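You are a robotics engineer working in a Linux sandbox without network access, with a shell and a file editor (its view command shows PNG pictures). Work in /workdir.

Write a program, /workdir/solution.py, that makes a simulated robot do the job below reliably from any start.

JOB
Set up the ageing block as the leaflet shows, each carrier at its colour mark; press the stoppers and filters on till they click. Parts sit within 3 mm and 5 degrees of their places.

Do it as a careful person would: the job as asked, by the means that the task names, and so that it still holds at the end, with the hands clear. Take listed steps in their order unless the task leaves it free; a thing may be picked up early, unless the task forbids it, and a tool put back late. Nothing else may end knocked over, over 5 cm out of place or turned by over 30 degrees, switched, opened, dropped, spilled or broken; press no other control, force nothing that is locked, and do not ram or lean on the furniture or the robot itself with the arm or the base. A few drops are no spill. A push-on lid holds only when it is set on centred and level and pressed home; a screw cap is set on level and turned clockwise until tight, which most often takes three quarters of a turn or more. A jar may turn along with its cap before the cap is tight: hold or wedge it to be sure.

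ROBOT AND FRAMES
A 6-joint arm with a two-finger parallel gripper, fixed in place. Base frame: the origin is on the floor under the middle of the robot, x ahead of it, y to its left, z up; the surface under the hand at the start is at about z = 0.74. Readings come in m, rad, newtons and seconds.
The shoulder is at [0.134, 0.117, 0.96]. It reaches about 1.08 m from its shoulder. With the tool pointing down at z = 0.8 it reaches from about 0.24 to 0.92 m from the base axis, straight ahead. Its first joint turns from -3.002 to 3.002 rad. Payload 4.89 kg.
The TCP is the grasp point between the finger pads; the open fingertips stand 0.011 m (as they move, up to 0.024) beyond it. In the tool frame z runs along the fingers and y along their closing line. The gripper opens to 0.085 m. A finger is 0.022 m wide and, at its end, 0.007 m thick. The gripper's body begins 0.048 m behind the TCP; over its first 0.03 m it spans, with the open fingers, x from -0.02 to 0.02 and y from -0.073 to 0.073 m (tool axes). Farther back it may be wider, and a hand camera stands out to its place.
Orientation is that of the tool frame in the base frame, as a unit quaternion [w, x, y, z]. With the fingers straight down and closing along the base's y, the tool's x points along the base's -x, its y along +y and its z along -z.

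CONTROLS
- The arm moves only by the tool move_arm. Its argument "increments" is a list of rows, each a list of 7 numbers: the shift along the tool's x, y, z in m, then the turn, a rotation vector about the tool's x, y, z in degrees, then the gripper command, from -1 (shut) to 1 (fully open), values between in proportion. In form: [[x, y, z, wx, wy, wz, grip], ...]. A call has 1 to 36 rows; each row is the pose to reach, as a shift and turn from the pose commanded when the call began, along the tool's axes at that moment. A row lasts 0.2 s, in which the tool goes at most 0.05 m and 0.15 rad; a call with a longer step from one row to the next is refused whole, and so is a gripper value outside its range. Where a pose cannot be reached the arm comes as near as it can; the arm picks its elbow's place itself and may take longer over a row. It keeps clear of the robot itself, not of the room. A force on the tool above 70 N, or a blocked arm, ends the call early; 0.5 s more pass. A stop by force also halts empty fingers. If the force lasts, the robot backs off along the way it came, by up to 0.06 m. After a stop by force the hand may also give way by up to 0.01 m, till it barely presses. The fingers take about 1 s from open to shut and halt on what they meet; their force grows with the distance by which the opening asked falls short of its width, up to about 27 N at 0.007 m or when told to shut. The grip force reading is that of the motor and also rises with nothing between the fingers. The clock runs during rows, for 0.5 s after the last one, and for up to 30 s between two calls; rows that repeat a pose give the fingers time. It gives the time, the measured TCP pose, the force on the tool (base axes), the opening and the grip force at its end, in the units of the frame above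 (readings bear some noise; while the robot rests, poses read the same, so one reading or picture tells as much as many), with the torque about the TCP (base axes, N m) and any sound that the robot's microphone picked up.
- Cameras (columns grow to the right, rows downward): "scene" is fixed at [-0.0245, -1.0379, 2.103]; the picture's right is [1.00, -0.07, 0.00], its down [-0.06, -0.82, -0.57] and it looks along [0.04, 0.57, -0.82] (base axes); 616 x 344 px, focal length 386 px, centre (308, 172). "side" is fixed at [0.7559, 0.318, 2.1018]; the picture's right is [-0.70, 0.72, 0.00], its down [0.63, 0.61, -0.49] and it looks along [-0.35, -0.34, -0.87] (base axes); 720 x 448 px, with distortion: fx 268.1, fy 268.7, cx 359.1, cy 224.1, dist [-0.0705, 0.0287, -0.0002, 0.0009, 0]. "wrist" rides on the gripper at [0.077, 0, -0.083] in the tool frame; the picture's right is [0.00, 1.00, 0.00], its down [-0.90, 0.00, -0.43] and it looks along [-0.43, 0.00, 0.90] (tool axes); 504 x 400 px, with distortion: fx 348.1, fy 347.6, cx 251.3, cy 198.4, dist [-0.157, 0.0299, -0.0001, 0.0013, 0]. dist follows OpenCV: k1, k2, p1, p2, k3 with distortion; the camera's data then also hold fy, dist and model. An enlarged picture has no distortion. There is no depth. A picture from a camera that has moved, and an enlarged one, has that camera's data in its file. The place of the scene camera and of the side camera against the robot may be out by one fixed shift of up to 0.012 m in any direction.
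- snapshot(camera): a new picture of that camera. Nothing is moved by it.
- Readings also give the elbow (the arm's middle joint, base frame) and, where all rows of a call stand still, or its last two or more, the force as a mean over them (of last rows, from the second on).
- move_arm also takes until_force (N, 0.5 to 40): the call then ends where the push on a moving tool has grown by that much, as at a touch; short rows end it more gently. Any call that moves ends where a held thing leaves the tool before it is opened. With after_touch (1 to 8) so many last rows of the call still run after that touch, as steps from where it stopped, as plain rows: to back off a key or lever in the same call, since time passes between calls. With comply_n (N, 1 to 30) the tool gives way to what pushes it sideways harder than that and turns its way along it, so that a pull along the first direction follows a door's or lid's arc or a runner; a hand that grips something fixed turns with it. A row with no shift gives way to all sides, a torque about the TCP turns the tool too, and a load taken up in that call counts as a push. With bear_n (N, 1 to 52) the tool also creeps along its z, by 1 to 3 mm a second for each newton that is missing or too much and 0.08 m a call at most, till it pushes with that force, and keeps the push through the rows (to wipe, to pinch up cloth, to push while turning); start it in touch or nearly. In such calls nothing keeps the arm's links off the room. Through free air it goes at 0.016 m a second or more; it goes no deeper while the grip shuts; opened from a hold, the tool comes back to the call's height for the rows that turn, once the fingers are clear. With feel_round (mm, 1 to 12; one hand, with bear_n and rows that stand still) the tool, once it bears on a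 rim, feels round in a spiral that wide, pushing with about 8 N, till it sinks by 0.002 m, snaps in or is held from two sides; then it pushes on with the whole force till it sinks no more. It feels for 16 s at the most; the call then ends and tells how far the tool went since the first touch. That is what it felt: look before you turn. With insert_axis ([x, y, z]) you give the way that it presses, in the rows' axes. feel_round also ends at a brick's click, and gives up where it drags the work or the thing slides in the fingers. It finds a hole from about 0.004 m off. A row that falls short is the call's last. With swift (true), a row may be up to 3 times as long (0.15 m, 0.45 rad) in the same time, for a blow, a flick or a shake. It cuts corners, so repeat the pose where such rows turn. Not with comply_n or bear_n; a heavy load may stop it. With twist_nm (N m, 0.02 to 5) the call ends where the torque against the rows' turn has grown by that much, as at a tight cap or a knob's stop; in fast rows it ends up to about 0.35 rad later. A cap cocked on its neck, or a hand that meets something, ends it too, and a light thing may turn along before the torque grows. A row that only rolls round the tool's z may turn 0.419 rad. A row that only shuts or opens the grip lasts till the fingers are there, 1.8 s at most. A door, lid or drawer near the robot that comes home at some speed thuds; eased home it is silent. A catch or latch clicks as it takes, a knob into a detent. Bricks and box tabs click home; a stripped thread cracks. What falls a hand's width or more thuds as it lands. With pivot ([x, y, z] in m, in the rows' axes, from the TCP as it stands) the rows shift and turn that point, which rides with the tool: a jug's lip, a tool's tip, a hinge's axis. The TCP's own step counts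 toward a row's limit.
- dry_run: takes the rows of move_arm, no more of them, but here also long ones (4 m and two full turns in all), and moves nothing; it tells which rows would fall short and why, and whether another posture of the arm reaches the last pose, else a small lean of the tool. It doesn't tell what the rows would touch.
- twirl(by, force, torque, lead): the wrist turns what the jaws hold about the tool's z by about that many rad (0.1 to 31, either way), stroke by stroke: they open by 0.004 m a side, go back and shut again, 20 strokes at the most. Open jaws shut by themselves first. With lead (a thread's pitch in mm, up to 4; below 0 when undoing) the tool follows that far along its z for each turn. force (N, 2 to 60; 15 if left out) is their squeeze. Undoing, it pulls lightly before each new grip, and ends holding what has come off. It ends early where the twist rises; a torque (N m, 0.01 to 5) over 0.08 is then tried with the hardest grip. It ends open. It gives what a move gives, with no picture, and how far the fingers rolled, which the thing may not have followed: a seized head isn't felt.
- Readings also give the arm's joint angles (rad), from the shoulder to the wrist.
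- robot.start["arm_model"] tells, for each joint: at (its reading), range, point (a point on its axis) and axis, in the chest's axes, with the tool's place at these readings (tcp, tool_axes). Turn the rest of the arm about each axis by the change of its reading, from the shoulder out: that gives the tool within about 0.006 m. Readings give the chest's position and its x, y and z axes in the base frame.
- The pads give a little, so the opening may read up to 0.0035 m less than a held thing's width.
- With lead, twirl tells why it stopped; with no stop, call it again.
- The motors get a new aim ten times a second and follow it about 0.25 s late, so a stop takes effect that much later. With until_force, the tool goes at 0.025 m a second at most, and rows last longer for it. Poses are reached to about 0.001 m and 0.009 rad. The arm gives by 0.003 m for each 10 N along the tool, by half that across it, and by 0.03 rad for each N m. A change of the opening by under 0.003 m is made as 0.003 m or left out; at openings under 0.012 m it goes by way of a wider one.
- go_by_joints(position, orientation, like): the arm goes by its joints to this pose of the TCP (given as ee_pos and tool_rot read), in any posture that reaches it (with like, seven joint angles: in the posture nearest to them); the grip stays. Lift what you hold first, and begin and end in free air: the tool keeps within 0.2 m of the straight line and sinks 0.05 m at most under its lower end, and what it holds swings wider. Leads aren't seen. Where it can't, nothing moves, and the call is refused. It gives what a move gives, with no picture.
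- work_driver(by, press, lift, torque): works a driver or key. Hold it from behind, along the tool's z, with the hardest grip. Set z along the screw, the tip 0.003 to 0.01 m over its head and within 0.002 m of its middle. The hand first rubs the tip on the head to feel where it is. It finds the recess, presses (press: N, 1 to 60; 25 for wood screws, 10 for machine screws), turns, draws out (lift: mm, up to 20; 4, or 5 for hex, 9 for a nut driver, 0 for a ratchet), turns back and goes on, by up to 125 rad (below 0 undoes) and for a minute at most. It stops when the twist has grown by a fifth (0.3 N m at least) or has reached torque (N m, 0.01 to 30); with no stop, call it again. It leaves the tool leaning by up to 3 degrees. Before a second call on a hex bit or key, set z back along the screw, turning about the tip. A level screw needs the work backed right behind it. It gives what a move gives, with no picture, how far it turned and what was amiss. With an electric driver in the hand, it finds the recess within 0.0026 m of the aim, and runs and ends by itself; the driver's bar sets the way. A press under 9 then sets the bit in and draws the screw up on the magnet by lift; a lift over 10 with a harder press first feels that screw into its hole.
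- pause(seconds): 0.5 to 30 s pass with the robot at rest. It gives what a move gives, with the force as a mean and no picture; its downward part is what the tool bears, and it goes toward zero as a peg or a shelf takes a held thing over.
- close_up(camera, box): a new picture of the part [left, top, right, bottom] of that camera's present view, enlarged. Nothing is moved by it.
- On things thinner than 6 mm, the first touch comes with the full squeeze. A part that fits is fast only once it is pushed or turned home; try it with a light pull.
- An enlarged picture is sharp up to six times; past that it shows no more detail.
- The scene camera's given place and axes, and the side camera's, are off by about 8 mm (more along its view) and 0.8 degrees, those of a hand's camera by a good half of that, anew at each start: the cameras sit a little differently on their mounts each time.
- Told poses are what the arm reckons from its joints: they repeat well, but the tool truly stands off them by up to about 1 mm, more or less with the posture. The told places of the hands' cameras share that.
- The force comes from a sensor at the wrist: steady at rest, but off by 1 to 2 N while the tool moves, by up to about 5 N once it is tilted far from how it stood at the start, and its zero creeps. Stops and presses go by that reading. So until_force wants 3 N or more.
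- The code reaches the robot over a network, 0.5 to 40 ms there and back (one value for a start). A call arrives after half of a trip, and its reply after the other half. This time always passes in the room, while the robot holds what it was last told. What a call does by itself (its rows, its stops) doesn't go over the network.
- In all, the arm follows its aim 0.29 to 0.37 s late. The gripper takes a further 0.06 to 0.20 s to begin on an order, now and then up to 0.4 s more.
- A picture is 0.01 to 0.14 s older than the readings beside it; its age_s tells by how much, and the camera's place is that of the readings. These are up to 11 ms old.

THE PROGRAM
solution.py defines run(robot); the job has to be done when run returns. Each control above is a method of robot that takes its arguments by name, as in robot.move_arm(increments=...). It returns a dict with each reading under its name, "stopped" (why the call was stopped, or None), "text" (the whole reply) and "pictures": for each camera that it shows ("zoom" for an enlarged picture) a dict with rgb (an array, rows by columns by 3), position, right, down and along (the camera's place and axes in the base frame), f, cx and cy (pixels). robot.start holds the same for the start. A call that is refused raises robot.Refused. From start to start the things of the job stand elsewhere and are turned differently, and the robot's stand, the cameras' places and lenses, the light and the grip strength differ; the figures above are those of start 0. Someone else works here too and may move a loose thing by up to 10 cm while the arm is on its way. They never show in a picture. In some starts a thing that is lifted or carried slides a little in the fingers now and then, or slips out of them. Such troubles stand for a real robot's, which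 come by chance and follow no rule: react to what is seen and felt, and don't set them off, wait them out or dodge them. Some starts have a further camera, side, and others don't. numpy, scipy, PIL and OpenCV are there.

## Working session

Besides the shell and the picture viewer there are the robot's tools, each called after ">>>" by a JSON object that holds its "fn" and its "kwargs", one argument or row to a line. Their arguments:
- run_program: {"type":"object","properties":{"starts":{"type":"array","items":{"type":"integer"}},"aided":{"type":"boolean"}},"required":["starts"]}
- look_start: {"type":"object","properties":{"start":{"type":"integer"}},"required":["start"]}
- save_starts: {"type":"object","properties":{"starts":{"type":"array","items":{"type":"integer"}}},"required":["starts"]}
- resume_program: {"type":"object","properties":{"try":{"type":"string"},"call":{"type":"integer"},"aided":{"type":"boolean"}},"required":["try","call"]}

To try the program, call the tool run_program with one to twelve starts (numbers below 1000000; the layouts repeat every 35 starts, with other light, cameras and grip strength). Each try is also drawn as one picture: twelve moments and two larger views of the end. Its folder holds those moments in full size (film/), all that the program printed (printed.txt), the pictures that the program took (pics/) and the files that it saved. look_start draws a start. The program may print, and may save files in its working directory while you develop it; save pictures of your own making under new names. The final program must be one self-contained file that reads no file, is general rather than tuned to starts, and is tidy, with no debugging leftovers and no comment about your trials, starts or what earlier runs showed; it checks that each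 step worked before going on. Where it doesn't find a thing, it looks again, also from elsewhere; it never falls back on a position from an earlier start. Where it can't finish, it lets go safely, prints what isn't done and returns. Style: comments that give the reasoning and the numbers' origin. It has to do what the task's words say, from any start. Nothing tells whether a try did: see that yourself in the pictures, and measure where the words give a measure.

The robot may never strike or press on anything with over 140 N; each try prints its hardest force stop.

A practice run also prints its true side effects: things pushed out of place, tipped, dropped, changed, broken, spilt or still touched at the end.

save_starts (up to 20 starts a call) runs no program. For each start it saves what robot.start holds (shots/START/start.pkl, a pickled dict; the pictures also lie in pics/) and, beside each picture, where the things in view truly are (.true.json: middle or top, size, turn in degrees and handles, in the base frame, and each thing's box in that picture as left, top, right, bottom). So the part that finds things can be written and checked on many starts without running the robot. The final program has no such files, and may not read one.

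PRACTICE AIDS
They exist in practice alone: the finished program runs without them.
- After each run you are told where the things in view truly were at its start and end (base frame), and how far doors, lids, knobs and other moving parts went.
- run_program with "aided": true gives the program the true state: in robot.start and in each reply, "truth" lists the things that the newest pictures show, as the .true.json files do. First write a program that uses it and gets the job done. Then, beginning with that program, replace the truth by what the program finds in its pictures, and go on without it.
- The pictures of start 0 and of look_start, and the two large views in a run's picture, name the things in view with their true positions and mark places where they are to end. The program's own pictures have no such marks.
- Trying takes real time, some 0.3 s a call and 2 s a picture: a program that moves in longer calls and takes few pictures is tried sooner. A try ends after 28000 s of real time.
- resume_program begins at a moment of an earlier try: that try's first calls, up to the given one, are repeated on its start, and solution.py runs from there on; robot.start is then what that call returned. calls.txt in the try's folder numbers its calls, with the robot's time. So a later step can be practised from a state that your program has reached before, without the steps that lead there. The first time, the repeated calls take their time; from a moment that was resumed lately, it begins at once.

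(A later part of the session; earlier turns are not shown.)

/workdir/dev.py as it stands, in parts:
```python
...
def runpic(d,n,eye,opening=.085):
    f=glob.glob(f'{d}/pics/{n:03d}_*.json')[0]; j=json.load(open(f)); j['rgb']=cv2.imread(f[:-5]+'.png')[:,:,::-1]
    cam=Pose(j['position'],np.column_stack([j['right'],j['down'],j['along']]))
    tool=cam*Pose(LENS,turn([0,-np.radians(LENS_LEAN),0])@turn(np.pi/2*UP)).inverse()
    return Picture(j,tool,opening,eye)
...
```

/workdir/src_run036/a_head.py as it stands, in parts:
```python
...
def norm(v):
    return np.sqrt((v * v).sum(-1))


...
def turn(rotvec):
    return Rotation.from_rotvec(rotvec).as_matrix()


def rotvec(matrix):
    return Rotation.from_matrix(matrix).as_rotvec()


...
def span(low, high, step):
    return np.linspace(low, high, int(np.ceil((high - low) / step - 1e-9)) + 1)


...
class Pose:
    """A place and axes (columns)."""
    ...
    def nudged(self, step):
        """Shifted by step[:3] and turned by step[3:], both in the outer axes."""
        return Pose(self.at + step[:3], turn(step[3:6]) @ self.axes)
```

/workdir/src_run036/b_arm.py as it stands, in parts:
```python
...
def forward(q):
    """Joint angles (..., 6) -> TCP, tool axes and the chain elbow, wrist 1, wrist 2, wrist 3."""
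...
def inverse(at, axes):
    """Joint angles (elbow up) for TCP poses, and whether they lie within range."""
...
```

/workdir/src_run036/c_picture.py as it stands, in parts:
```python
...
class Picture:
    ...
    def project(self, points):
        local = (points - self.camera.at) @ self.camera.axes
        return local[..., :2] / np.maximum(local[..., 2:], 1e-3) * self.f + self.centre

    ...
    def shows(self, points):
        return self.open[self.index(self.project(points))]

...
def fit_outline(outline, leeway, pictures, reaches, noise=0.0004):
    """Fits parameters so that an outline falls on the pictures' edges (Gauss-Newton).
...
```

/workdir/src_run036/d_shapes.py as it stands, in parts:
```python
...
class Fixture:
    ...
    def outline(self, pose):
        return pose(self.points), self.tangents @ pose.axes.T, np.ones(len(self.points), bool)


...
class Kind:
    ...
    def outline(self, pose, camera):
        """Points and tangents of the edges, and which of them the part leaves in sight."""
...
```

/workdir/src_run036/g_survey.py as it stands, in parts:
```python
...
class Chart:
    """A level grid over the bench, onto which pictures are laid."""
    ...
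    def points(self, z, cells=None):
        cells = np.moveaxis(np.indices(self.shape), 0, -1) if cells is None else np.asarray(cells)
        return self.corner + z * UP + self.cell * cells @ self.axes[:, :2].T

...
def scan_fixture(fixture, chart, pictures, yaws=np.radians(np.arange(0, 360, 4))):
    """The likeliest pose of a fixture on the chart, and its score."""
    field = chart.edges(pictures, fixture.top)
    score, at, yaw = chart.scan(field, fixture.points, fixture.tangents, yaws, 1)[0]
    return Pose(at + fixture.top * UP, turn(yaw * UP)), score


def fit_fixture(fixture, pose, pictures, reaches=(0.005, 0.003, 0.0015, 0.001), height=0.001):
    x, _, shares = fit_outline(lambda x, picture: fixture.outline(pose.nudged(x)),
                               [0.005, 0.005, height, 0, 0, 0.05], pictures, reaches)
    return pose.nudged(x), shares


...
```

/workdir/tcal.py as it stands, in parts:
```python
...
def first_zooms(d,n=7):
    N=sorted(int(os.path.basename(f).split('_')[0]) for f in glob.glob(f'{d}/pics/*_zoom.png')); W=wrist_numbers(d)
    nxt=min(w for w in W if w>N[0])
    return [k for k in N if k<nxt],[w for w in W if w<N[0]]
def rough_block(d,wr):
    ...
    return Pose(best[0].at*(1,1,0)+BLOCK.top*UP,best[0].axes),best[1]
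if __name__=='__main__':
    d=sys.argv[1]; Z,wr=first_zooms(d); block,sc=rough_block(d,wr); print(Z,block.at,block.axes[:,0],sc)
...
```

>>> {"fn": "resume_program", "kwargs": {
  "try": "036_start48",
  "call": 37
}}

```text
start 48: the program ran to its end; ended at 52 s after 13 calls; force stops 0; side effects: none; picture: runs/037_start48/film.png
truly, at the start (base frame, m): ageing block middle [0.433, 0.551, 0.768], turned -174.0 degrees; ageing tube middle [0.169, 0.58, 0.795], turned -86.0 degrees; specimen carrier middle [0.649, 0.394, 0.823], turned -48.0 degrees; ageing tube middle [0.175, 0.785, 0.803], turned -1.0 degrees; specimen carrier middle [0.695, 0.342, 0.823], turned -48.0 degrees; ageing tube middle [0.143, 0.643, 0.795], turned -58.0 degrees; specimen carrier middle [0.602, 0.446, 0.823], turned -48.0 degrees; dial thermometer middle [0.564, 0.305, 0.753], turned 166.0 degrees; bored stopper middle [0.094, 0.717, 0.754], turned 148.0 degrees; air filter middle [0.793, 0.453, 0.752], turned 20.0 degrees; bored stopper middle [0.214, 0.722, 0.762], turned -48.0 degrees; air filter middle [0.445, 0.323, 0.752], turned -104.0 degrees; bored stopper middle [0.246, 0.679, 0.762], turned 143.0 degrees; air filter middle [0.721, 0.476, 0.752], turned -49.0 degrees; tube board middle [0.243, 0.748, 0.759], turned -48.0 degrees; ageing leaflet middle [0.614, 0.724, 0.873], turned -45.0 degrees
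truly, at the end (base frame, m): ageing block middle [0.433, 0.551, 0.768], turned -174.0 degrees; ageing tube middle [0.169, 0.58, 0.795], turned -86.0 degrees; specimen carrier middle [0.649, 0.394, 0.823], turned -48.0 degrees; ageing tube middle [0.175, 0.785, 0.803], turned -1.0 degrees; specimen carrier middle [0.695, 0.342, 0.823], turned -48.0 degrees; ageing tube middle [0.143, 0.643, 0.795], turned -58.0 degrees; specimen carrier middle [0.602, 0.446, 0.823], turned -48.0 degrees; dial thermometer middle [0.564, 0.305, 0.753], turned 166.0 degrees; bored stopper middle [0.094, 0.717, 0.754], turned 148.0 degrees; air filter middle [0.793, 0.453, 0.752], turned 20.0 degrees; bored stopper middle [0.214, 0.722, 0.762], turned -48.0 degrees; air filter middle [0.445, 0.323, 0.752], turned -104.0 degrees; bored stopper middle [0.246, 0.679, 0.762], turned 143.0 degrees; air filter middle [0.721, 0.476, 0.752], turned -49.0 degrees; tube board middle [0.243, 0.748, 0.759], turned -48.0 degrees
truly, parts that move: brown kit box right lid wing turns from 90 (shut) to 0 (open) degrees: 0 at the start, 0 to 0 on the way, 0 at the end; brown kit box lid flap turns from 90 (shut) to 0 (open) degrees: 0 at the start, 0 to 0 on the way, 0 at the end
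start 46.0 [0.2041, 0.4864, 1.0671] [0.291, -0.129, 0.947, 0.037] [1.239, -0.056, 0.0, 2.026, 2.334, 2.053, 0.878]
0 None [0.0986 0.4559 1.0929] [ 0.8326  0.2276 -0.505 ] [-0.2661  0.9639 -0.0045] 0.027 (0.0, 0.0)
1 None [0.0986 0.456  1.0929] [ 0.8326  0.2275 -0.5051] [-0.266   0.9639 -0.0045] 0.02 (0.005461059272391822, 0.09365881910773055)
2 None [0.0986 0.456  1.0929] [ 0.8325  0.2274 -0.5052] [-0.266   0.964  -0.0045] 0.037 (0.017072344404454043, 0.17465576247838044)
3 None [0.0986 0.456  1.0929] [ 0.8325  0.2274 -0.5053] [-0.2659  0.964  -0.0045] 0.044 (0.025682715973317727, 0.21927734279310584)
  pause 47.3 [0.2042, 0.4865, 1.067] [0.29, -0.129, 0.948, 0.037] [1.239, -0.056, 0.0, 2.025, 2.332, 2.053, 0.88]
4 None [0.0987 0.4561 1.0929] [ 0.8324  0.2271 -0.5056] [-0.2656  0.9641 -0.0044] 0.028 (0.033505002678367646, 0.31425966967364616)
  pause 48.4 [0.2042, 0.4865, 1.067] [0.29, -0.129, 0.948, 0.037] [1.239, -0.056, 0.0, 2.025, 2.332, 2.053, 0.88]
5 None [0.0987 0.4561 1.0929] [ 0.8324  0.2271 -0.5056] [-0.2657  0.9641 -0.0044] 0.023 (0.03134502705967179, 0.2966232040967043)
  pause 49.4 [0.2042, 0.4865, 1.067] [0.29, -0.129, 0.948, 0.037] [1.239, -0.056, 0.0, 2.025, 2.332, 2.053, 0.88]
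6 None [0.0987 0.4561 1.0929] [ 0.8324  0.2271 -0.5056] [-0.2657  0.9641 -0.0044] 0.04 (0.04579301285545512, 0.31418781197766066)
  pause 50.5 [0.2042, 0.4865, 1.067] [0.29, -0.129, 0.948, 0.037] [1.239, -0.056, 0.0, 2.026, 2.332, 2.053, 0.88]
7 None [0.0987 0.4561 1.0929] [ 0.8324  0.2271 -0.5056] [-0.2656  0.9641 -0.0044] 0.048 (0.04919901367824764, 0.3103875233750557)
  pause 51.6 [0.2042, 0.4865, 1.067] [0.29, -0.129, 0.948, 0.037] [1.239, -0.056, 0.0, 2.026, 2.332, 2.053, 0.88]
```

```bash
cd /workdir && cat > tcal5.py <<'EOF'
from tcal import *
def load(d):
    Z,wr=first_zooms(d); block,sc=rough_block(d,wr)
    pictures,seens=[],[]
    for n in Z:
        picture=runpic(d,n,np.zeros(6))
        yaws=np.arctan2(block.axes[1,0],block.axes[0,0])+np.radians(span(-6,6,2))
        seen,s0=scan_fixture(BLOCK,Chart(block.at,0,(0.4,0.4),0.0015),[picture],yaws)
        seen,shares=fit_fixture(BLOCK,seen,[picture],height=0.012)
        if shares[0]>.5: pictures.append(picture); seens.append(seen)
    return block,pictures,seens
leeway=np.array([0.02,0.02,0.0005,1e-5,1e-5,0.1,0.005,0.005,0.012,0.01,0.01,0.01])
if __name__=='__main__':
  for d in sys.argv[1:]:
    block,pictures,seens=load(d)
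    traced=[p.project(s(BLOCK.points[::8])) for p,s in zip(pictures,seens)]
    def seen_as(x,picture): return picture.camera*(picture.told*Pose(x[6:9],turn(x[9:]))).inverse()*block.nudged(x[:6])
    res=lambda x:[(p.project(seen_as(x,p)(BLOCK.points[::8]))-px) for p,px in zip(pictures,traced)]
    R=least_squares(lambda x:np.concatenate([x/leeway]+[r.ravel() for r in res(x)]),np.zeros(12),x_scale=leeway); x=R.x
    print(d,R.status,R.nfev,'eye',(x[6:9]*1000).round(1),np.degrees(x[9:]).round(2),'block',block.nudged(x[:6]).at)
    for p,r in zip(pictures,res(x)):
        tool=p.told*Pose(LENS,turn([0,-np.radians(LENS_LEAN),0])@turn(np.pi/2*UP)).inverse()
        print('  dist %.2f f %.0f'%(norm(p.camera.at-block.at),p.f),'mean',r.mean(0).round(2),'sd',r.std(0).round(2),'mrad',(r.mean(0)/p.f*1000).round(1),'q',inverse(tool.at,tool.axes)[0].round(2))
EOF
python3 tcal5.py runs/036_start48 runs/036_start53 runs/036_start45 runs/035_start77
```

```text
runs/036_start48 2 5 eye [ 2.2 -3.   1.6] [-0.03 -0.38  0.45] block [0.4359 0.5501 0.7972]
  dist 0.26 f 324 mean [0.49 1.54] sd [0.26 0.97] mrad [1.5 4.7] q [0.85 0.44 1.51 2.   1.72 1.27]
  dist 0.46 f 701 mean [-0.3  -3.79] sd [0.26 0.08] mrad [-0.4 -5.4] q [ 1.24 -0.06  2.03  2.33  2.05  0.88]
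  dist 0.26 f 330 mean [-0.24  1.09] sd [0.16 0.66] mrad [-0.7  3.3] q [0.81 0.37 1.64 2.15 1.65 0.53]
  dist 0.46 f 686 mean [ 1.81 -0.83] sd [0.12 0.13] mrad [ 2.6 -1.2] q [ 0.71  0.04  1.58  1.77  1.53 -0.25]
  dist 0.26 f 366 mean [-0.65 -0.13] sd [0.05 0.15] mrad [-1.8 -0.4] q [ 0.78  0.53  1.34  1.81  1.59 -0.19]
  dist 0.34 f 559 mean [ 0.37 -0.1 ] sd [0.13 0.09] mrad [ 0.7 -0.2] q [ 0.61 -0.08  2.32  2.8   1.37 -0.31]
  dist 0.46 f 719 mean [-1.45  3.02] sd [0.23 0.17] mrad [-2.   4.2] q [ 0.1  -0.11  1.98  1.88  0.98 -1.57]
  dist 0.26 f 400 mean [-0.25 -0.79] sd [0.41 0.18] mrad [-0.6 -2. ] q [ 0.69  0.37  1.63  2.09  1.44 -0.97]
  dist 0.26 f 396 mean [ 0.53 -1.36] sd [0.52 0.62] mrad [ 1.3 -3.4] q [ 0.67  0.44  1.5   1.91  1.41 -1.69]
  dist 0.46 f 735 mean [-0.19  1.53] sd [0.48 0.28] mrad [-0.3  2.1] q [ 0.36  0.41  1.16  1.41  1.23 -2.03]
runs/036_start53 2 5 eye [-2.2  2.8 -3.8] [-0.23 -0.4   0.24] block [ 0.7906 -0.2048  0.7977]
  dist 0.26 f 339 mean [0.33 0.69] sd [0.15 0.49] mrad [1. 2.] q [-0.37  0.65  1.18  1.87  1.72  1.29]
  dist 0.46 f 711 mean [-0.24 -1.96] sd [0.11 0.07] mrad [-0.3 -2.8] q [-0.04  0.13  1.84  2.36  2.04  0.83]
  dist 0.26 f 338 mean [0.09 0.42] sd [0.12 0.32] mrad [0.3 1.2] q [-0.41  0.57  1.33  2.04  1.65  0.55]
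  dist 0.46 f 730 mean [ 0.62 -0.13] sd [0.13 0.07] mrad [ 0.8 -0.2] q [-0.48  0.25  1.33  1.74  1.54 -0.21]
  dist 0.26 f 408 mean [-0.22  0.03] sd [0.2  0.08] mrad [-0.5  0.1] q [-0.44  0.75  0.97  1.65  1.58 -0.17]
  dist 0.34 f 502 mean [-0.04  0.08] sd [0.1  0.16] mrad [-0.1  0.2] q [-0.56  0.14  2.1   2.82  1.41 -0.24]
  dist 0.46 f 724 mean [-0.42  1.35] sd [0.16 0.14] mrad [-0.6  1.9] q [-1.    0.08  1.81  1.99  0.99 -1.41]
  dist 0.26 f 405 mean [-0.1  -0.74] sd [0.16 0.05] mrad [-0.2 -1.8] q [-0.51  0.57  1.33  1.99  1.44 -0.93]
  dist 0.26 f 321 mean [ 0.07 -0.48] sd [0.16 0.34] mrad [ 0.2 -1.5] q [-0.52  0.64  1.18  1.81  1.42 -1.66]
  dist 0.46 f 624 mean [0.01 0.85] sd [0.15 0.15] mrad [0.  1.4] q [-0.81  0.65  0.8   1.3   1.21 -1.96]
runs/036_start45 2 6 eye [ 2.6 -4.  10.7] [ 0.01  0.54 -0.27] block [ 0.7298 -0.2602  0.7976]
  dist 0.26 f 403 mean [ 0.05 -0.15] sd [0.2  0.08] mrad [ 0.1 -0.4] q [-0.49  0.55  1.35  1.94  1.72  1.28]
  dist 0.46 f 720 mean [-0.13 -0.34] sd [0.04 0.07] mrad [-0.2 -0.5] q [-0.13  0.04  1.93  2.35  2.05  0.85]
  dist 0.26 f 403 mean [0.05 0.38] sd [0.23 0.12] mrad [0.1 0.9] q [-0.52  0.47  1.49  2.1   1.65  0.55]
  dist 0.46 f 596 mean [ 0.02 -0.21] sd [0.02 0.13] mrad [ 0.  -0.3] q [-0.62  0.15  1.45  1.75  1.53 -0.23]
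  dist 0.26 f 311 mean [-0.03  0.04] sd [0.05 0.17] mrad [-0.1  0.1] q [-0.56  0.64  1.17  1.74  1.58 -0.18]
  dist 0.34 f 487 mean [-0.04 -0.18] sd [0.21 0.11] mrad [-0.1 -0.4] q [-0.7   0.04  2.21  2.82  1.39 -0.27]
  dist 0.46 f 694 mean [-0.09  0.4 ] sd [0.08 0.11] mrad [-0.1  0.6] q [-1.18 -0.01  1.9   1.94  0.98 -1.48]
  dist 0.26 f 329 mean [-0.06  0.16] sd [0.03 0.07] mrad [-0.2  0.5] q [-0.64  0.47  1.48  2.04  1.44 -0.95]
  dist 0.26 f 411 mean [-0.05 -0.27] sd [0.17 0.09] mrad [-0.1 -0.7] q [-0.65  0.54  1.35  1.87  1.42 -1.67]
  dist 0.46 f 760 mean [0.23 0.17] sd [0.22 0.12] mrad [0.3 0.2] q [-0.95  0.53  0.98  1.35  1.22 -2.  ]
runs/035_start77 2 5 eye [-4.8  0.9 -7.2] [-0.12  0.01 -0.01] block [ 0.6875 -0.2614  0.7967]
  dist 0.34 f 528 mean [ 0.16 -0.34] sd [0.06 0.02] mrad [ 0.3 -0.6] q [-0.46  0.42  1.35  1.81  1.72  1.32]
  dist 0.34 f 526 mean [-0.42  0.17] sd [0.08 0.11] mrad [-0.8  0.3] q [-0.29  0.17  2.03  2.64  1.98  0.7 ]
  dist 0.34 f 417 mean [0.41 0.17] sd [0.03 0.14] mrad [1.  0.4] q [-0.58  0.48  1.21  1.62  1.58 -0.19]
  dist 0.34 f 485 mean [-0.15  0.39] sd [0.13 0.09] mrad [-0.3  0.8] q [-0.73 -0.04  2.29  2.82  1.38 -0.29]
  dist 0.34 f 492 mean [-0.1  -0.35] sd [0.05 0.03] mrad [-0.2 -0.7] q [-1.04  0.11  2.01  2.27  0.99 -1.31]
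  dist 0.34 f 543 mean [0.16 0.03] sd [0.09 0.07] mrad [0.3 0.1] q [-0.72  0.42  1.33  1.72  1.42 -1.74]
  dist 0.34 f 419 mean [ 0.01 -0.03] sd [0.02 0.04] mrad [ 0.  -0.1] q [-0.57  0.47  1.23  1.66  1.62 -0.88]
```

```bash
cd /workdir && cat > tcal6.py <<'EOF'
from tcal5 import *
CAM=Pose(LENS,turn([0,-np.radians(LENS_LEAN),0])@turn(np.pi/2*UP))
def cache(d):
    f=f'cache/cal_{d.split("/")[-1]}.pkl'
    if not os.path.exists(f):
        block,pictures,seens=load(d)
        pickle.dump(((block.at,block.axes),[(p.told.at,p.told.axes,p.f,p.centre,p.project(s(BLOCK.points[::8]))) for p,s in zip(pictures,seens)]),open(f,'wb'))
    b,V=pickle.load(open(f,'rb')); return Pose(*b),V
def none(tool,q,y): return tool
def baserot(tool,q,y): return tool.nudged(np.r_[0,0,0,y])
def joints(tool,q,y):
    a,b,_=forward(q); c,e,_=forward(q+y); return tool.nudged(np.r_[c-a,rotvec(e@b.T)])
def only(k): return lambda tool,q,y: joints(tool,q,np.eye(6)[k]*y[0])
MODELS={'none':(none,[]),'baserot':(baserot,[.02]*3),'joints':(joints,[.02]*6),**{f'q{k}':(only(k),[.02]) for k in range(1,5)}}
def fit(block,V,name,tilt=1e-5):
    fn,lw=MODELS[name]; L=np.r_[leeway,lw]; L[3:5]=tilt
    T=[Pose(a,b)*CAM.inverse() for a,b,*_ in V]; Q=[inverse(t.at,t.axes)[0] for t in T]
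    def res(x):
        out=[]
        for t,q,(a,b,f,c,px) in zip(T,Q,V):
            cam=fn(t,q,x[12:])*CAM*Pose(x[6:9],turn(x[9:12])); l=cam.inverse()(block.nudged(x[:6])(BLOCK.points[::8])); out.append(l[:,:2]/l[:,2:]*f+c-px)
        return out
    x=least_squares(lambda x:np.concatenate([x/L]+[r.ravel() for r in res(x)]),np.zeros(len(L)),x_scale=L).x
    return x,np.sqrt(np.mean(np.square(res(x))))
if __name__=='__main__':
  for d in sys.argv[1:]:
    block,V=cache(d); print(d)
    for name in MODELS:
        x,r=fit(block,V,name)
        print('  %-8s rms %.2f'%(name,r),'eye',(x[6:9]*1000).round(1),np.degrees(x[9:12]).round(2),'block',block.nudged(x[:6]).at,'extra mrad',(x[12:]*1000).round(1))
    x,r=fit(block,V,'none',.02); print('  tilt rms %.2f'%r,(x[3:5]*1000).round(1))
EOF
python3 tcal6.py runs/036_start48 runs/036_start53 runs/036_start45 runs/035_start77 runs/036_start77
```

```text
runs/036_start48
  none     rms 1.45 eye [ 2.2 -3.   1.6] [-0.03 -0.38  0.45] block [0.4359 0.5501 0.7972] extra mrad []
  baserot  rms 0.57 eye [ 4.  -1.6  1.5] [ 0.26 -0.49 -0.25] block [0.4332 0.5524 0.7973] extra mrad [ 9.8  9.9 -1.5]
  joints   rms 0.20 eye [ 2.7 -2.2  1. ] [ 0.06 -0.2  -0.17] block [0.4335 0.5508 0.7977] extra mrad [-2.6 -0.2 -0.6 -4.2 -6.4 -1.3]
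  q1       rms 1.15 eye [ 2.2 -1.3 -0.9] [ 0.03 -0.17 -0.52] block [0.434  0.5488 0.7927] extra mrad [11.4]
  q2       rms 1.27 eye [ 2.1 -2.8  1.1] [ 0.03 -0.19 -0.3 ] block [0.4332 0.548  0.795 ] extra mrad [5.]
  q3       rms 1.23 eye [ 2.6 -3.1  0.9] [-0.01 -0.28 -0.29] block [0.4334 0.5481 0.7968] extra mrad [-5.9]
  q4       rms 0.50 eye [ 2.3 -2.1  1.4] [ 0.07 -0.2   0.17] block [0.4333 0.5531 0.7977] extra mrad [-6.9]
  tilt rms 1.45 [ 1.3 -0.1]
runs/036_start53
  none     rms 0.68 eye [-2.2  2.8 -3.8] [-0.23 -0.4   0.24] block [ 0.7906 -0.2048  0.7977] extra mrad []
  baserot  rms 0.25 eye [-1.   3.2 -3.7] [-0.14 -0.49 -0.19] block [ 0.7911 -0.2031  0.7975] extra mrad [ 6.5 -2.2 -0. ]
  joints   rms 0.21 eye [-1.8  3.1 -4.1] [-0.21 -0.32 -0.1 ] block [ 0.791  -0.202   0.7974] extra mrad [ 1.1  1.  -0.7 -2.1 -3.1  1.2]
  q1       rms 0.56 eye [-2.1  3.4 -4.8] [-0.23 -0.35  0.  ] block [ 0.7898 -0.2042  0.795 ] extra mrad [5.2]
  q2       rms 0.62 eye [-2.2  2.7 -3.9] [-0.24 -0.35  0.08] block [ 0.7895 -0.2041  0.7966] extra mrad [2.2]
  q3       rms 0.60 eye [-2.   2.6 -4.1] [-0.27 -0.39  0.11] block [ 0.7893 -0.204   0.7974] extra mrad [-2.9]
  q4       rms 0.28 eye [-1.8  3.2 -3.8] [-0.19 -0.35  0.03] block [ 0.7916 -0.203   0.7978] extra mrad [-3.4]
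  tilt rms 0.68 [ 0.4 -2.6]
runs/036_start45
  none     rms 0.23 eye [ 2.6 -4.  10.7] [ 0.01  0.54 -0.27] block [ 0.7298 -0.2602  0.7976] extra mrad []
  baserot  rms 0.19 eye [ 2.8 -4.2 10.8] [-0.01  0.5  -0.21] block [ 0.7297 -0.2599  0.7974] extra mrad [1.3 0.7 0. ]
  joints   rms 0.17 eye [ 3.1 -3.7 10.1] [0.01 0.4  0.06] block [ 0.7288 -0.2622  0.7973] extra mrad [-3.3  2.2 -1.6 -1.7 -0.1 -4.7]
  q1       rms 0.20 eye [ 2.6 -3.7 10.3] [ 0.01  0.54 -0.21] block [ 0.7296 -0.26    0.7969] extra mrad [1.8]
  q2       rms 0.22 eye [ 2.6 -4.  10.7] [ 0.01  0.54 -0.23] block [ 0.7295 -0.26    0.7973] extra mrad [0.7]
  q3       rms 0.20 eye [ 2.7 -4.  10.6] [ 0.01  0.53 -0.21] block [ 0.7294 -0.26    0.7975] extra mrad [-1.]
  q4       rms 0.21 eye [ 2.6 -4.  10.8] [ 0.02  0.55 -0.26] block [ 0.73   -0.26    0.7976] extra mrad [-0.5]
  tilt rms 0.23 [1.9 0. ]
runs/035_start77
  none     rms 0.26 eye [-4.8  0.9 -7.2] [-0.12  0.01 -0.01] block [ 0.6875 -0.2614  0.7967] extra mrad []
  baserot  rms 0.17 eye [-3.7  1.9 -7.2] [ 0.05 -0.15  0.05] block [ 0.688  -0.2623  0.797 ] extra mrad [-3.6 -2.3 -3.3]
  joints   rms 0.21 eye [-4.5  1.8 -6.8] [ 0.05 -0.05  0.02] block [ 0.6893 -0.2604  0.7971] extra mrad [ 2.5 -0.8  0.6  2.9 -0.3 -2.7]
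  q1       rms 0.25 eye [-4.9  1.  -7. ] [-0.08  0.03 -0.06] block [ 0.6877 -0.2615  0.7973] extra mrad [-1.3]
  q2       rms 0.25 eye [-4.7  1.2 -7.1] [-0.07 -0.   -0.04] block [ 0.688  -0.2617  0.7971] extra mrad [-0.8]
  q3       rms 0.21 eye [-4.6  1.7 -6.9] [ 0.02 -0.02 -0.07] block [ 0.6885 -0.2621  0.7969] extra mrad [2.4]
  q4       rms 0.26 eye [-5.   0.8 -7.2] [-0.13  0.03 -0.02] block [ 0.6874 -0.2615  0.7966] extra mrad [0.3]
  tilt rms 0.26 [-1.1  1. ]
runs/036_start77
  none     rms 0.22 eye [-3.2  0.5 -7.1] [-0.14 -0.28  0.22] block [ 0.6875 -0.2613  0.7967] extra mrad []
  baserot  rms 0.16 eye [-4.   0.6 -7.2] [-0.14 -0.1   0.07] block [ 0.6875 -0.2616  0.7968] extra mrad [-1.4 -0.  -2.4]
  joints   rms 0.19 eye [-3.6  0.6 -7.1] [-0.15 -0.2   0.03] block [ 0.6883 -0.2599  0.7966] extra mrad [2.7 0.3 0.  0.7 0.4 3.6]
  q1       rms 0.22 eye [-3.2  0.4 -6.9] [-0.14 -0.28  0.2 ] block [ 0.6876 -0.2614  0.797 ] extra mrad [-0.9]
  q2       rms 0.21 eye [-3.2  0.5 -7.1] [-0.15 -0.29  0.2 ] block [ 0.6878 -0.2615  0.7969] extra mrad [-0.6]
  q3       rms 0.20 eye [-3.3  0.5 -7. ] [-0.14 -0.28  0.19] block [ 0.6878 -0.2615  0.7967] extra mrad [0.7]
  q4       rms 0.21 eye [-3.2  0.5 -7.2] [-0.15 -0.29  0.23] block [ 0.6873 -0.2615  0.7966] extra mrad [0.4]
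  tilt rms 0.22 [-0.6 -0.1]
```

```bash
cd /workdir && cat > tcal7.py <<'EOF'
from tcal6 import *
def heldout(d,x,block):
    f=f'cache/out_{d.split("/")[-1]}.pkl'
    if os.path.exists(f): return pickle.load(open(f,'rb'))
    Z,_=first_zooms(d); out=[]
    for g in sorted(glob.glob(f'{d}/pics/*.png'),key=lambda g:int(os.path.basename(g).split('_')[0])):
        n=int(os.path.basename(g).split('_')[0])
        if n<=Z[-1] or 'scene' in g or 'side' in g: continue
        j=json.load(open(g[:-4]+'.json')); dist=norm(np.array(j['position'])-block.at)
        if dist>0.6: continue
        p=runpic(d,n,x[6:12]); t=p.told*CAM.inverse(); p.camera=joints(t,inverse(t.at,t.axes)[0],x[12:])*CAM*Pose(x[6:9],turn(x[9:12]))
        vis=p.shows(block(BLOCK.points))
        if vis.mean()<0.12: continue
        y,dev,sh=fit_outline(lambda y,_:BLOCK.outline(block.nudged(y)),[.004,.004,0,0,0,0],[p],(.004,.002,.001,.001))
        if sh[0]>.6 and dev[:2].max()<.0003:
            pt=BLOCK.points[vis].mean(0); out.append((p.told.at,p.told.axes,p.f,p.centre,pt,p.project(block.nudged(y)(pt)),dist))
        if len(out)>=25: break
    pickle.dump(out,open(f,'wb')); return out
def miss(x,block,H):
    B=block.nudged(x[:6]); E=[]
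    for a,b,f,c,pt,px,dist in H:
        t=Pose(a,b)*CAM.inverse(); cam=joints(t,inverse(t.at,t.axes)[0],x[12:])*CAM*Pose(x[6:9],turn(x[9:12]))
        l=cam.inverse()(B(pt)); E.append(norm(l[:2]-(px-c)/f*l[2])*1000)
    return np.array(E)
PRI={'none':[1e-6]*6,'A':[1e-6,.0015,.002,.004,.004,1e-6],'B':[1e-6,.0008,.001,.003,.003,1e-6],'C':[1e-6,.003,.003,.005,.005,1e-6],'D':[1e-6,1e-6,1e-6,.004,.004,1e-6]}
for d in sys.argv[1:]:
    block,V=cache(d); X={}
    for k,p in PRI.items(): MODELS[k]=(joints,p); X[k]=fit(block,V,k)
    H=heldout(d,X['A'][0],block.nudged(X['A'][0][:6])); near=np.array([h[-1]<.22 for h in H])
    print(d[5:],len(H),near.sum(),(X['A'][0][13:17]*1000).round(1),' | '.join('%s %.2f near %.2f far %.2f'%(k,X[k][1],np.sqrt(np.mean(miss(X[k][0],block,H)[near]**2)),np.sqrt(np.mean(miss(X[k][0],block,H)[~near]**2))) for k in PRI),flush=True)
EOF
(python3 tcal7.py runs/036_start{48,53,45,77} > o0 2>&1 &  python3 tcal7.py runs/036_start{37,38,41,43} runs/035_start77 > o1 2>&1; wait; cat o0 o1); ls -d o0 o1
```

```text
numpy/_core/fromnumeric.py:3860: RuntimeWarning: Mean of empty slice.
  return _methods._mean(a, axis=axis, dtype=dtype,
numpy/_core/_methods.py:144: RuntimeWarning: invalid value encountered in scalar divide
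  ret = ret.dtype.type(ret / rcount)
036_start48 25 0 [-0.2 -0.5 -4.1 -6.4] none 1.45 near nan far 1.61 | A 0.21 near nan far 0.58 | B 0.21 near nan far 0.58 | C 0.21 near nan far 0.58 | D 0.22 near nan far 0.59
036_start53 25 0 [ 0.7 -0.4 -1.9 -3.1] none 0.68 near nan far 1.12 | A 0.21 near nan far 0.60 | B 0.21 near nan far 0.60 | C 0.21 near nan far 0.60 | D 0.21 near nan far 0.61
036_start45 25 2 [ 1.4 -1.1 -1.4 -0.2] none 0.23 near 0.37 far 0.81 | A 0.17 near 0.34 far 0.61 | B 0.18 near 0.36 far 0.64 | C 0.17 near 0.34 far 0.60 | D 0.19 near 0.38 far 0.67
036_start77 25 6 [0.2 0.1 0.7 0.3] none 0.22 near 0.49 far 0.53 | A 0.19 near 0.54 far 0.48 | B 0.19 near 0.53 far 0.48 | C 0.19 near 0.54 far 0.48 | D 0.19 near 0.52 far 0.48
036_start37 25 2 [ 0.8 -1.   0.5 -0.4] none 0.26 near 0.36 far 0.96 | A 0.20 near 0.22 far 0.87 | B 0.21 near 0.21 far 0.86 | C 0.20 near 0.23 far 0.88 | D 0.22 near 0.22 far 0.89
036_start38 25 3 [-0.1  0.3  0.7 -0.7] none 0.25 near 0.38 far 0.84 | A 0.22 near 0.33 far 0.88 | B 0.22 near 0.33 far 0.88 | C 0.22 near 0.33 far 0.88 | D 0.22 near 0.35 far 0.89
036_start41 25 6 [-0.2 -0.7 -0.1 -0.5] none 0.28 near 0.36 far 0.33 | A 0.25 near 0.29 far 0.35 | B 0.25 near 0.29 far 0.34 | C 0.25 near 0.29 far 0.35 | D 0.25 near 0.29 far 0.30
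036_start43 25 5 [ 1.4 -0.4  0.6  0.8] none 0.30 near 0.29 far 0.53 | A 0.24 near 0.18 far 0.45 | B 0.25 near 0.20 far 0.48 | C 0.24 near 0.19 far 0.43 | D 0.26 near 0.25 far 0.52
035_start77 25 7 [-0.4  0.3  2.7 -0.2] none 0.26 near 0.67 far 0.76 | A 0.21 near 0.54 far 0.88 | B 0.21 near 0.52 far 0.87 | C 0.21 near 0.55 far 0.90 | D 0.21 near 0.51 far 0.87
o0
o1
```

```bash
cd /workdir && grep -n "\.eye\|Picture(\|\.mount(\|\.told\|ee_pos\|arm\.robot\|self\.robot\|\.reading" src/*.py | grep -v "^src/f_motion"; cat src/k_hands.py
```

```text
src/c_picture.py:20:        self.told = Pose(data["position"], Rotation.from_matrix(axes).as_matrix())
src/c_picture.py:21:        self.mount(eye)
src/c_picture.py:28:        self.camera = self.told * Pose(eye[:3], turn(eye[3:]))
src/g_survey.py:180:        return picture.camera * (picture.told * Pose(x[6:9], turn(x[9:]))).inverse() * block.nudged(x[:6])
src/g_survey.py:190:    arm.eye = x[6:]
src/g_survey.py:192:        picture.mount(arm.eye)
src/j_find.py:140:    steps = [Pose(0.004 * way @ pose.axes, np.eye(3)) for way in (0 * UP, pose.axis, -pose.axis, UP, -UP)]
src/k_hands.py:23:    return (arm.held is not None and arm.reading["grasp_force"] > 0.6 and arm.opening > 0.0003
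src/k_hands.py:81:        note("blocked", arm.pose.at - tool.at, arm.reading["stopped"])
src/k_hands.py:87:    note("grip", part, arm.opening, grip.width, grip.seating_cost, arm.reading["grasp_force"], arm.force)
src/k_hands.py:105:        raise Trouble(f"the {part} didn't come up ({arm.reading['stopped']})")
src/k_hands.py:161:    note("set down", arm.held, (arm.pose.at - tool.at) * 1000, arm.reading["stopped"])
src/k_hands.py:235:        note("felt", ((arm.pose * arm.hold).at - mouth) * 1000, arm.reading["text"][-200:])
src/k_hands.py:394:        back = Pose(part.pose.at, turn(-off * UP)) * Pose(-part.pose.at, np.eye(3))


# ---------------------------------------------------------------- taking and setting down

# A push (N) that tells a touch from the 1 to 2 N by which the reading is off in motion.
TOUCH = 4.0
# Rows this long (m) take the tool along at 7.5 mm/s; a stop takes 0.35 s, and so comes some 9 N late.
CREEP = 0.0015
# A stopper is gripped only this much (m) under its width, with some 10 N: a hard grip would squash
# its bore, which is just 1.2 mm wider than the stem.
GENTLE = 0.0057
# How far a held part may be off its expected pose: shifts across, along the closing line and upward
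# (m), roll, pitch and spin (rad), then its apparent size and its squash (shares; blur changes them by
# 1 or 2 %). On its rest it keeps its height and slant; aloft it may sink between the pads and swing.
RESTING = (0.0015, 0.002, 0.0002, 0.02, 0.003, 0.3, 0.02, 0.03)
ALOFT = (0.001, 0.001, 0.003, 0.01, 0.05, 0.1, 0.02, 0.0)
# Against the size that it showed on its rest, a thick part's size tells a slide along the line of sight.
SLID = (0.004, 0.001, 0.004, 0.01, 0.05, 0.1, 0.004, 0.01)


def holding(arm):
    """Whether the fingers still press on something as wide as the part; the pads give by up to 0.0035 m."""
    return (arm.held is not None and arm.reading["grasp_force"] > 0.6 and arm.opening > 0.0003
            and -0.005 - 0.005 * arm.held.kind.soft < arm.opening - arm.grip.width < 0.003)


def fit_held(arm, picture, leeway, start=(0.0,) * 6):
    """Fits the held part to the picture, beginning this far (shifts and turns) off its expected pose.

    Returns the share of edges found, its pose in the tool frame, and its apparent size and squash."""
    kind, tool, hold = arm.held.kind, arm.pose, arm.hold
    closing, start = np.array([0, 1.0, 0]), np.array([*start, *arm.looks])
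    shifts = frame(UP @ tool.axes, closing)
    turns = np.column_stack([np.cross(closing, hold.axis), closing, hold.axis])
    handle = hold.inverse()((tip_depth(arm.opening) - 0.008) * UP)[2] * UP
    squash = min(arm.opening / arm.grip.width, 1) if kind.soft else 1

    def moved(x):
        pivot = Pose(hold(handle), hold.axes).nudged(np.concatenate([shifts @ x[:3], turns @ x[3:6]]))
        return Pose(pivot(-handle), pivot.axes)

    def outline(x, _):
        x = start + x
        pose = moved(x)
        points, tangents, seen = kind.outline(pose, tool.inverse()(picture.camera.at))
        # It is scaled about its lower end, which has to be right for the end to find its hole.
        end = pose(-kind.half * UP)
        points = end + (points - end) * (1 + x[6]) * (1, squash + x[7], 1)
        return tool(points), tangents @ tool.axes.T, seen

    x, _, shares = fit_outline(outline, (*leeway[:7], leeway[7] * kind.soft), [picture],
                               (0.0025, 0.0015, 0.001, 0.0005, 0.0005))
    return shares[0], moved(start + x), (start + x)[6:]


def held_picture(arm):
    return arm.world.strike_out(arm.close_up(extent(arm.held.kind, arm.pose * arm.hold), 0.01))


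def grasp(arm, part, grip, tool):
    """Takes the open hand down to this pose and shuts it on the part."""
    world, kind = arm.world, part.kind
    arm.set_fingers(grip.opened)
    above = tool.shifted(0.05 * UP)
    arm.travel(above)
    # It may have been moved while the arm was on its way.
    picture = arm.close_up(extent(kind, part.pose), 0.008)
    in_view = picture.shows(extent(kind, part.pose)).mean() > 0.3
    pose, shares = fit_part(world, part, part.pose, [world.strike_out(picture)], (0.002, 0.001),
                            (0.001, 0.001, 0.0003, 0, 0, 0.01))
    note("hover", part, shares, apart(kind, pose, part.pose), in_view, picture=picture)
    if in_view and not part.placed and (shares[0] < 0.3 or apart(kind, pose, part.pose) > 0.004):
        raise Trouble(f"the {part} is no longer where it was")
    arm.line(tool, until_force=TOUCH)
    if 0.002 < norm(arm.pose.at - tool.at) < 0.008:
        # So far down there are only leads and plugs, off which a fingertip slides.
        note("nudge", arm.pose.at - tool.at)
        arm.line(tool.shifted(-0.001 * UP), step=CREEP / 3, until_force=2 * TOUCH)
    snags = np.vstack([world.snags, arm.pose(fingertips(arm.asked))])
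    if norm(arm.pose.at - tool.at) > 0.0025:
        note("blocked", arm.pose.at - tool.at, arm.reading["stopped"])
        world.snags = snags
        arm.line(above)
        raise Trouble(f"the fingers met something on the way to the {part}")
    arm.set_fingers(grip.width - GENTLE if kind.soft else 0)
    arm.held, arm.grip, arm.hold, arm.looks = part, grip, arm.pose.inverse() * part.pose, (0.0, 0.0)
    note("grip", part, arm.opening, grip.width, grip.seating_cost, arm.reading["grasp_force"], arm.force)
    if not holding(arm):
        world.snags = snags
        release(arm)
        raise Trouble(f"the fingers didn't get hold of the {part}")


def take(arm, part, plan, rise):
    """Grips a part as planned and lifts it by rise."""
    grasp(arm, part, plan.grip, plan.pick)
    # The pads have centred it, and may have rolled it.
    picture = held_picture(arm)
    share, hold, looks = fit_held(arm, picture, RESTING)
    note("taken", part, share, (hold.at - arm.hold.at) * 1000, np.degrees(rotvec(hold.axes @ arm.hold.axes.T)), looks, picture=picture, curves=[part.kind.outline(arm.pose * hold, picture.camera.at)], keep=arm)
    if share > 0.35 and apart(part.kind, hold, arm.hold) < 0.005:
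        arm.hold, arm.looks = hold, looks
    part.pose = None
    if arm.line(arm.pose.shifted(rise * UP), until_force=15) or not holding(arm):
        raise Trouble(f"the {part} didn't come up ({arm.reading['stopped']})")


def release(arm):
    """Opens the fingers a little and draws them up and off the part."""
    arm.held.pose = arm.pose * arm.hold
    arm.held = None
    arm.set_fingers(max(arm.grip.width, arm.opening) + 2 * arm.grip.gape)
    arm.line(arm.pose.shifted(0.05 * UP), step=0.01)


def sight_held(arm):
    """Measures how the part sits between the pads; it may have slid or swung. Returns by how much."""
    kind, picture, before = arm.held.kind, held_picture(arm), arm.hold
    thick, thin = kind.radius > 0.015, kind in (THERMOMETER, CARRIER)

    def best_fit(leeway, across, closing, up, pitch):
        fits = [fit_held(arm, picture, leeway, start)[:2] for start in grid(across, closing, up, [0], pitch, [0])]
        return max(fits, key=lambda fit: fit[0] - 5 * apart(kind, before, fit[1]))

    # Both fingers together shift by up to 0.002 m along their closing line as the part comes free.
    share, hold = best_fit(ALOFT, [0], [-0.0015, 0, 0.0015], span(-0.009, 0.003, 0.003) if thin else [0], [0])
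    other_share, other = best_fit(SLID if thick else ALOFT, [-0.003, 0, 0.003], [hold.at[1] - before.at[1]],
                                  span(-0.009, 0.003, 0.003), span(-0.45, 0.45, 0.15))
    first = share  # dbg
    # One rim is easily taken for the next, so a fit far off has to be clearly better.
    if other_share > share + 0.12 or (thick and other_share > share and apart(kind, hold, other) > 0.002):
        share, hold = other_share, other
    note("held", arm.held, share, (hold.at - arm.hold.at) * 1000, np.degrees(rotvec(hold.axes @ arm.hold.axes.T)), "first", first, "other", other_share, picture=picture, curves=[arm.held.kind.outline(arm.pose * hold, picture.camera.at)], keep=arm)
    if share < 0.35:
        raise Trouble(f"the {arm.held} can't be made out in the fingers")
    arm.hold = hold
    return apart(kind, before, hold)


def placing(arm, goal, rise, keyed=False):
    """The best pose of the tool that brings the held part to goal: (cost, pose)."""
    options = Options(arm.world, arm.held, goal, rise, only=Grip(arm.hold, arm.grip.width, arm.grip.gape))
    options.weigh(0)
    costs = options.cost[0] + 0.5 * np.abs(options.q[0] - arm.joints) @ EFFORT
    costs[keyed & (np.abs(np.sin(SPINS)) > 0.01)] = np.inf
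    return costs.min(), options.tool(0, costs.argmin())


def lower(arm, goal, beyond, force=TOUCH):
    """Goes down to goal and up to beyond past it, creeping near it, till the part is borne."""
    above = goal.shifted(0.005 * UP)
    if arm.pose.at[2] > above.at[2] and arm.line(above, step=0.004, until_force=force):
        return
    arm.line(goal.shifted(-beyond * UP), step=CREEP, until_force=force)


def set_down(arm, tool):
    """Sets the held part down, the tool being at this pose when it rests."""
    arm.travel(tool.shifted(0.05 * UP))
    lower(arm, tool, 0.012)
    note("set down", arm.held, (arm.pose.at - tool.at) * 1000, arm.reading["stopped"])
    release(arm)


def put_aside(arm):
    """Gets rid of the held part at a free place, in any way that it can rest there."""
    world, part = arm.world, arm.held
    cost, tool = min([placing(arm, halt, 0.05) for halt in halts(world, part, 180)] + [(np.inf, None)],
                     key=lambda pair: pair[0])
    if not np.isfinite(cost):
        # No pose suits, so it is lowered as it hangs, till it touches.
        spot = free_spots(world, part)[0]
        spheres = arm.load()
        low = (arm.pose(spheres[:, :3])[:, 2] - spheres[:, 3]).min()
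        middle = (arm.pose * arm.hold).at
        tool = arm.pose.shifted(spot - (middle[0], middle[1], min(low, arm.lowest(arm.joints[None])[0])))
    set_down(arm, tool)


# ---------------------------------------------------------------- seating

def sight_target(arm, socket):
    """Where the held part's middle is as it enters, and at the end; None if the place isn't seen.

    Part and place are seen in one view, so the arm's and the camera's errors drop out."""
    kind, block = arm.held.kind, arm.world.fixtures[BLOCK]
    seat, carrier = socket.seat(block, kind), socket.parts.get(CARRIER)
    if carrier:
        picture = arm.close_up(extent(STEM, carrier.pose)[:-1], 0.02)
    else:
        stretch = np.clip([socket.x - 0.06, socket.x + 0.06], -0.115, 0.115)
        picture = arm.close_up(block(grid(stretch, (-0.03, 0.03), (0,))), 0.008)
    for low, high, radius in () if kind.glass else kind.solids:
        rims = np.vstack([circle((0, 0, z), radius + 0.0005, 16)[0] for z in (low, high)])
        picture.cover((arm.pose * arm.hold)(rims))

    def fit_stem(start):
        x, _, shares = fit_outline(lambda x, _: STEM.outline(carrier.pose.shifted(start + x), picture.camera.at),
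                                   (0.002, 0.002, 0), [picture], (0.002, 0.001, 0.0005))
        return shares[0] - 20 * norm(start + x), start + x

    if carrier:
        # The stem has some play in the tube and in the stopper.
        share, shift = best_of([fit_stem(start) for start in grid((-0.003, 0, 0.003), (-0.003, 0, 0.003), (0,))])
        mouth = carrier.pose(CARRIER.half * UP) + shift
        curves = [STEM.outline(carrier.pose.shifted(shift), picture.camera.at)]  # dbg
    else:
        pose, (share,) = fit_fixture(BLOCK, block, [picture], (0.002, 0.001, 0.0005), height=0.0003)
        shift = socket.seat(pose, kind).at - seat.at
        # A tube may lean a little in its bore.
        lean = socket.parts[TUBE].pose.axis * (TUBE.seat + TUBE.half) if TUBE in socket.parts else 0
        mouth = seat.at + shift + lean
        curves = [BLOCK.outline(pose)]  # dbg
    note("target", share, shift * 1000, (mouth - seat.at)[:2] * 1000, picture=picture, curves=curves)
    if share < 0.35 or norm(shift) > 0.005:
        return None
    return np.array([*mouth[:2], seat.at[2] + kind.sink]), seat.at + shift * (1, 1, 0)


def enter(arm, axes, mouth, feel):
    """Brings the held part's middle to mouth and on into the opening; tells whether it went in."""
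    kind = arm.held.kind
    over = Pose(mouth + 0.005 * UP - axes @ arm.hold.at, axes)
    inside = over.shifted(-(0.005 + min(0.01, kind.sink / 2)) * UP)
    if not arm.line(over, step=0.005, until_force=TOUCH):
        arm.settle(over)
    # After a stop the hand may have backed off, so a slower touch follows.
    if not (arm.line(inside, step=CREEP, until_force=TOUCH + 2)
            and arm.line(inside, step=CREEP / 3, until_force=TOUCH)):
        # In a gentle grip a part that has missed tips or slides unfelt.
        return not kind.soft or sight_held(arm) < 0.0045
    note("rim", ((arm.pose * arm.hold).at - mouth) * 1000, arm.force)
    if feel:
        arm.rows([arm.pose], rest=3, bear_n=8, feel_round=4, insert_axis=[float(v) for v in -UP @ arm.pose.axes])
        note("felt", ((arm.pose * arm.hold).at - mouth) * 1000, arm.reading["text"][-200:])
    else:
        # A picture leaves open how far along the line of sight the part's end is; the touch tells.
        sight_held(arm)
        part = arm.pose * arm.hold
        sight = part(-kind.half * UP) - arm.pose(LENS)
        depth = np.clip(mouth[2] - part.at[2], -0.008, 0.008)
        arm.hold = arm.pose.inverse() * part.shifted(sight * depth / sight[2])
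    return arm.clicked or (arm.pose * arm.hold).at[2] < mouth[2] - 0.004


def push_home(arm, end):
    """Slides the held part down till its middle is at end; tells whether it is home."""
    kind = arm.held.kind
    home = Pose(end - arm.pose.axes @ arm.hold.at, arm.pose.axes)
    if kind.soft:
        # Only a hard grip can press it, which is safe once its plug (0.014 m long) is at the tube.
        for force in (TOUCH, 2 * TOUCH):
            lower(arm, home.shifted(0.003 * UP), 0, force)
            if arm.pose.at[2] < home.at[2] + 0.016:
                break
        else:
            return False
        arm.set_fingers(0)
    for force in (15, 22, 30, 38) if kind.clicks else (TOUCH + 2, 10, 15):
        if not arm.clicked:
            # The arm gives by 0.3 mm a newton.
            lower(arm, home, 0.008 + 0.0003 * force, force)
        left = arm.pose.at[2] - home.at[2]
        note("push", force, left * 1000, arm.force, arm.opening, arm.clicked)
        if arm.clicked if kind.clicks else left < 0.003:
            return True
    # It may have slid down between the pads unseen. So deep in, it can be let go and looked at.
    return not kind.clicks and left < 0.02


def seat_held(arm, socket):
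    """Brings the held part into its socket and lets go of it there."""
    world, part, kind = arm.world, arm.held, arm.held.kind
    misses, searched = 0, False
    for _ in range(8):
        seat = socket.seat(world.fixtures[BLOCK], kind)
        cost, tool = placing(arm, seat, kind.sink + HOVER, kind is CARRIER)
        if not np.isfinite(cost):
            raise Trouble(f"the {part} can't be seated as it is held")
        arm.travel(tool.shifted((kind.sink + HOVER) * UP))
        if sight_held(arm) > 0.006:
            continue
        target = sight_target(arm, socket)
        if target is None and searched:
            raise Trouble(f"the place for the {part} can't be made out")
        if target is None:
            searched = True
            refit_block(arm, find_block(arm))
            continue
        cost, tool = placing(arm, seat, kind.sink + HOVER, kind is CARRIER)
        if not np.isfinite(cost) or angle(tool.axes[:, 1], arm.pose.axes[:, 1]) > 25:
            continue
        mouth, end = target
        arm.clicked = False
        entered = enter(arm, tool.axes, mouth, feel=misses > 0 and not kind.soft)
        # Where it was felt in, the touch knows the place better than the camera.
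        if entered and push_home(arm, end + ((arm.pose * arm.hold).at - mouth) * (1, 1, 0)):
            return release(arm)
        if not holding(arm):
            raise Trouble(f"the {part} slipped out of the fingers")
        if entered and kind.clicks and not arm.asked:
            # Squeezed onto the stem, it would pull the carrier out with it.
            release(arm)
            break
        misses += 1
        rise = seat.at[2] + kind.sink + HOVER - (arm.pose * arm.hold).at[2]
        if arm.line(arm.pose.shifted(rise * UP), until_force=15) or misses > 2:
            break
    raise Trouble(f"the {part} doesn't go home")


def refit_block(arm, block):
    """Measures the block anew from above, near this pose."""
    pictures = []
    for side in (-1, 1):
        overlook(arm, bearing(block.at) + side * 0.15, min(norm(block.at[:2] - SHOULDER[:2]) - 0.15, 0.66), 1.22, 7)
        pictures.append(arm.close_up(block(BLOCK.points), 0.02))
    block, shares = fit_fixture(BLOCK, block, pictures)
    note("block", block.at, shares)
    if shares.max() > 0.5:
        arm.world.move_block(block)


def sits(arm, part, socket):
    """Checks from close by that a part sits at its place, within the job's 3 mm and 5 degrees."""
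    world, kind = arm.world, part.kind
    tried = []
    for attempt in range(3):
        if attempt == 2:
            # The block is not fixed, and may have been pushed along.
            refit_block(arm, world.fixtures[BLOCK])
        seat = socket.seat(world.fixtures[BLOCK], kind)
        pictures, sights = close_views(arm, part, seat, tried)
        tried += sights
        pose, shares = fit_part(world, part, Pose(seat.at, frame(UP, part.pose.axes[:, 1])), pictures)
        note("sits", part, shares, (pose.at - seat.at) * 1000, angle(pose.axis, UP), picture=pictures[0], curves=[kind.outline(pose, pictures[0].camera.at)])
        off = pose.at - seat.at
        # Sideways the hole leaves it 2 mm of play at most, so there the camera's own 1.5 mm are allowed for.
        if shares.mean() > 0.45 and abs(off[2]) < 0.003 and norm(off[:2]) < 0.0045 and angle(pose.axis, UP) < 4.5:
            part.pose = pose
            if CARRIER in socket.parts:
                # What sits on the stem has centred it.
                carrier = socket.parts[CARRIER]
                carrier.pose = Pose((*pose.at[:2], carrier.pose.at[2]), frame(UP, carrier.pose.axes[:, 1]))
            return True
    return False


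def twist(arm, socket):
    """By how much (rad) a carrier is turned from its place, by an enlarged view of its specimens."""
    world, carrier = arm.world, socket.parts[CARRIER]
    seat = socket.seat(world.fixtures[BLOCK], CARRIER)
    # Seen from low down and up to 50 degrees from face on, one strip shifts against the other by
    # some 0.2 mm a degree; at 25 degrees their edges stand apart best.
    views = [(tool, sight, abs(90 - angle(unit(sight * (1, 1, 0)), seat.axes[:, 0])))
             for tool, sight in arm.viewpoints(seat(-0.01 * UP), (0.2, 0.24, 0.28, 0.33), (48, 55, 62))]
    tried = []
    for _ in range(3 if views else 0):
        tool, sight, _ = min(views, key=lambda view: 0.3 * arm.effort(view[0]) + 4 * norm(view[0](LENS) - seat.at)
                             + 3 * view[1][2] ** 2 + ((view[2] - 25) / 30) ** 2 + 5 * (view[2] > 50)
                             + sum(max(2 - angle(view[1], other) / 15, 0) for other in tried))
        tried.append(sight)
        arm.travel(tool)
        picture = arm.close_up(seat(np.outer((-0.03, 0.008), UP)), 0.012)

        def fit(across, spin):
            start = np.concatenate([across * unit(np.cross(sight, UP)), spin * UP])
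            x, _, shares = fit_outline(lambda x, _: WAIST.outline(seat.nudged(start + x), picture.camera.at),
                                       (0.0015, 0.0015, 0.001, 0, 0, 0.2), [picture],
                                       (0.002, 0.001, 0.0005, 0.0003), noise=0.0001)
            return shares[0], start + x

        share, x = best_of([fit(*start) for start in grid((-0.0015, 0, 0.0015), np.radians(np.arange(-90, 90, 6)))])
        note("twist", np.degrees(x[5]), share, x[:3] * 1000, angle(sight, -UP), abs(90 - angle(unit(sight * (1, 1, 0)), seat.axes[:, 0])), picture=picture, curves=[WAIST.outline(seat.nudged(x), picture.camera.at)], truth=seat)
        if share > 0.55:
            carrier.pose = Pose(carrier.pose.at, seat.nudged(x).axes)
            return (x[5] + np.pi / 2) % np.pi - np.pi / 2
    raise Trouble("the carrier's specimens can't be made out")


def true_up(arm, socket):
    """Turns a carrier where it stands, by its stem or its filter, till it is well within the job's 5 degrees."""
    for _ in range(4):
        off = twist(arm, socket)
        if abs(off) < np.radians(3.5 if FILTER in socket.parts else 2.5):
            return True
        carrier = socket.parts[CARRIER]
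        part = socket.parts.get(FILTER, carrier)
        options = Options(arm.world, part, part.pose, 0.05, (carrier,))
        plan = plan_move(options, options, True)
        if not plan.grip:
            break
        grasp(arm, part, plan.grip, plan.pick)
        back = Pose(part.pose.at, turn(-off * UP)) * Pose(-part.pose.at, np.eye(3))
        arm.line(back * arm.pose)
        carrier.pose = back * carrier.pose
        release(arm)
    return False
```

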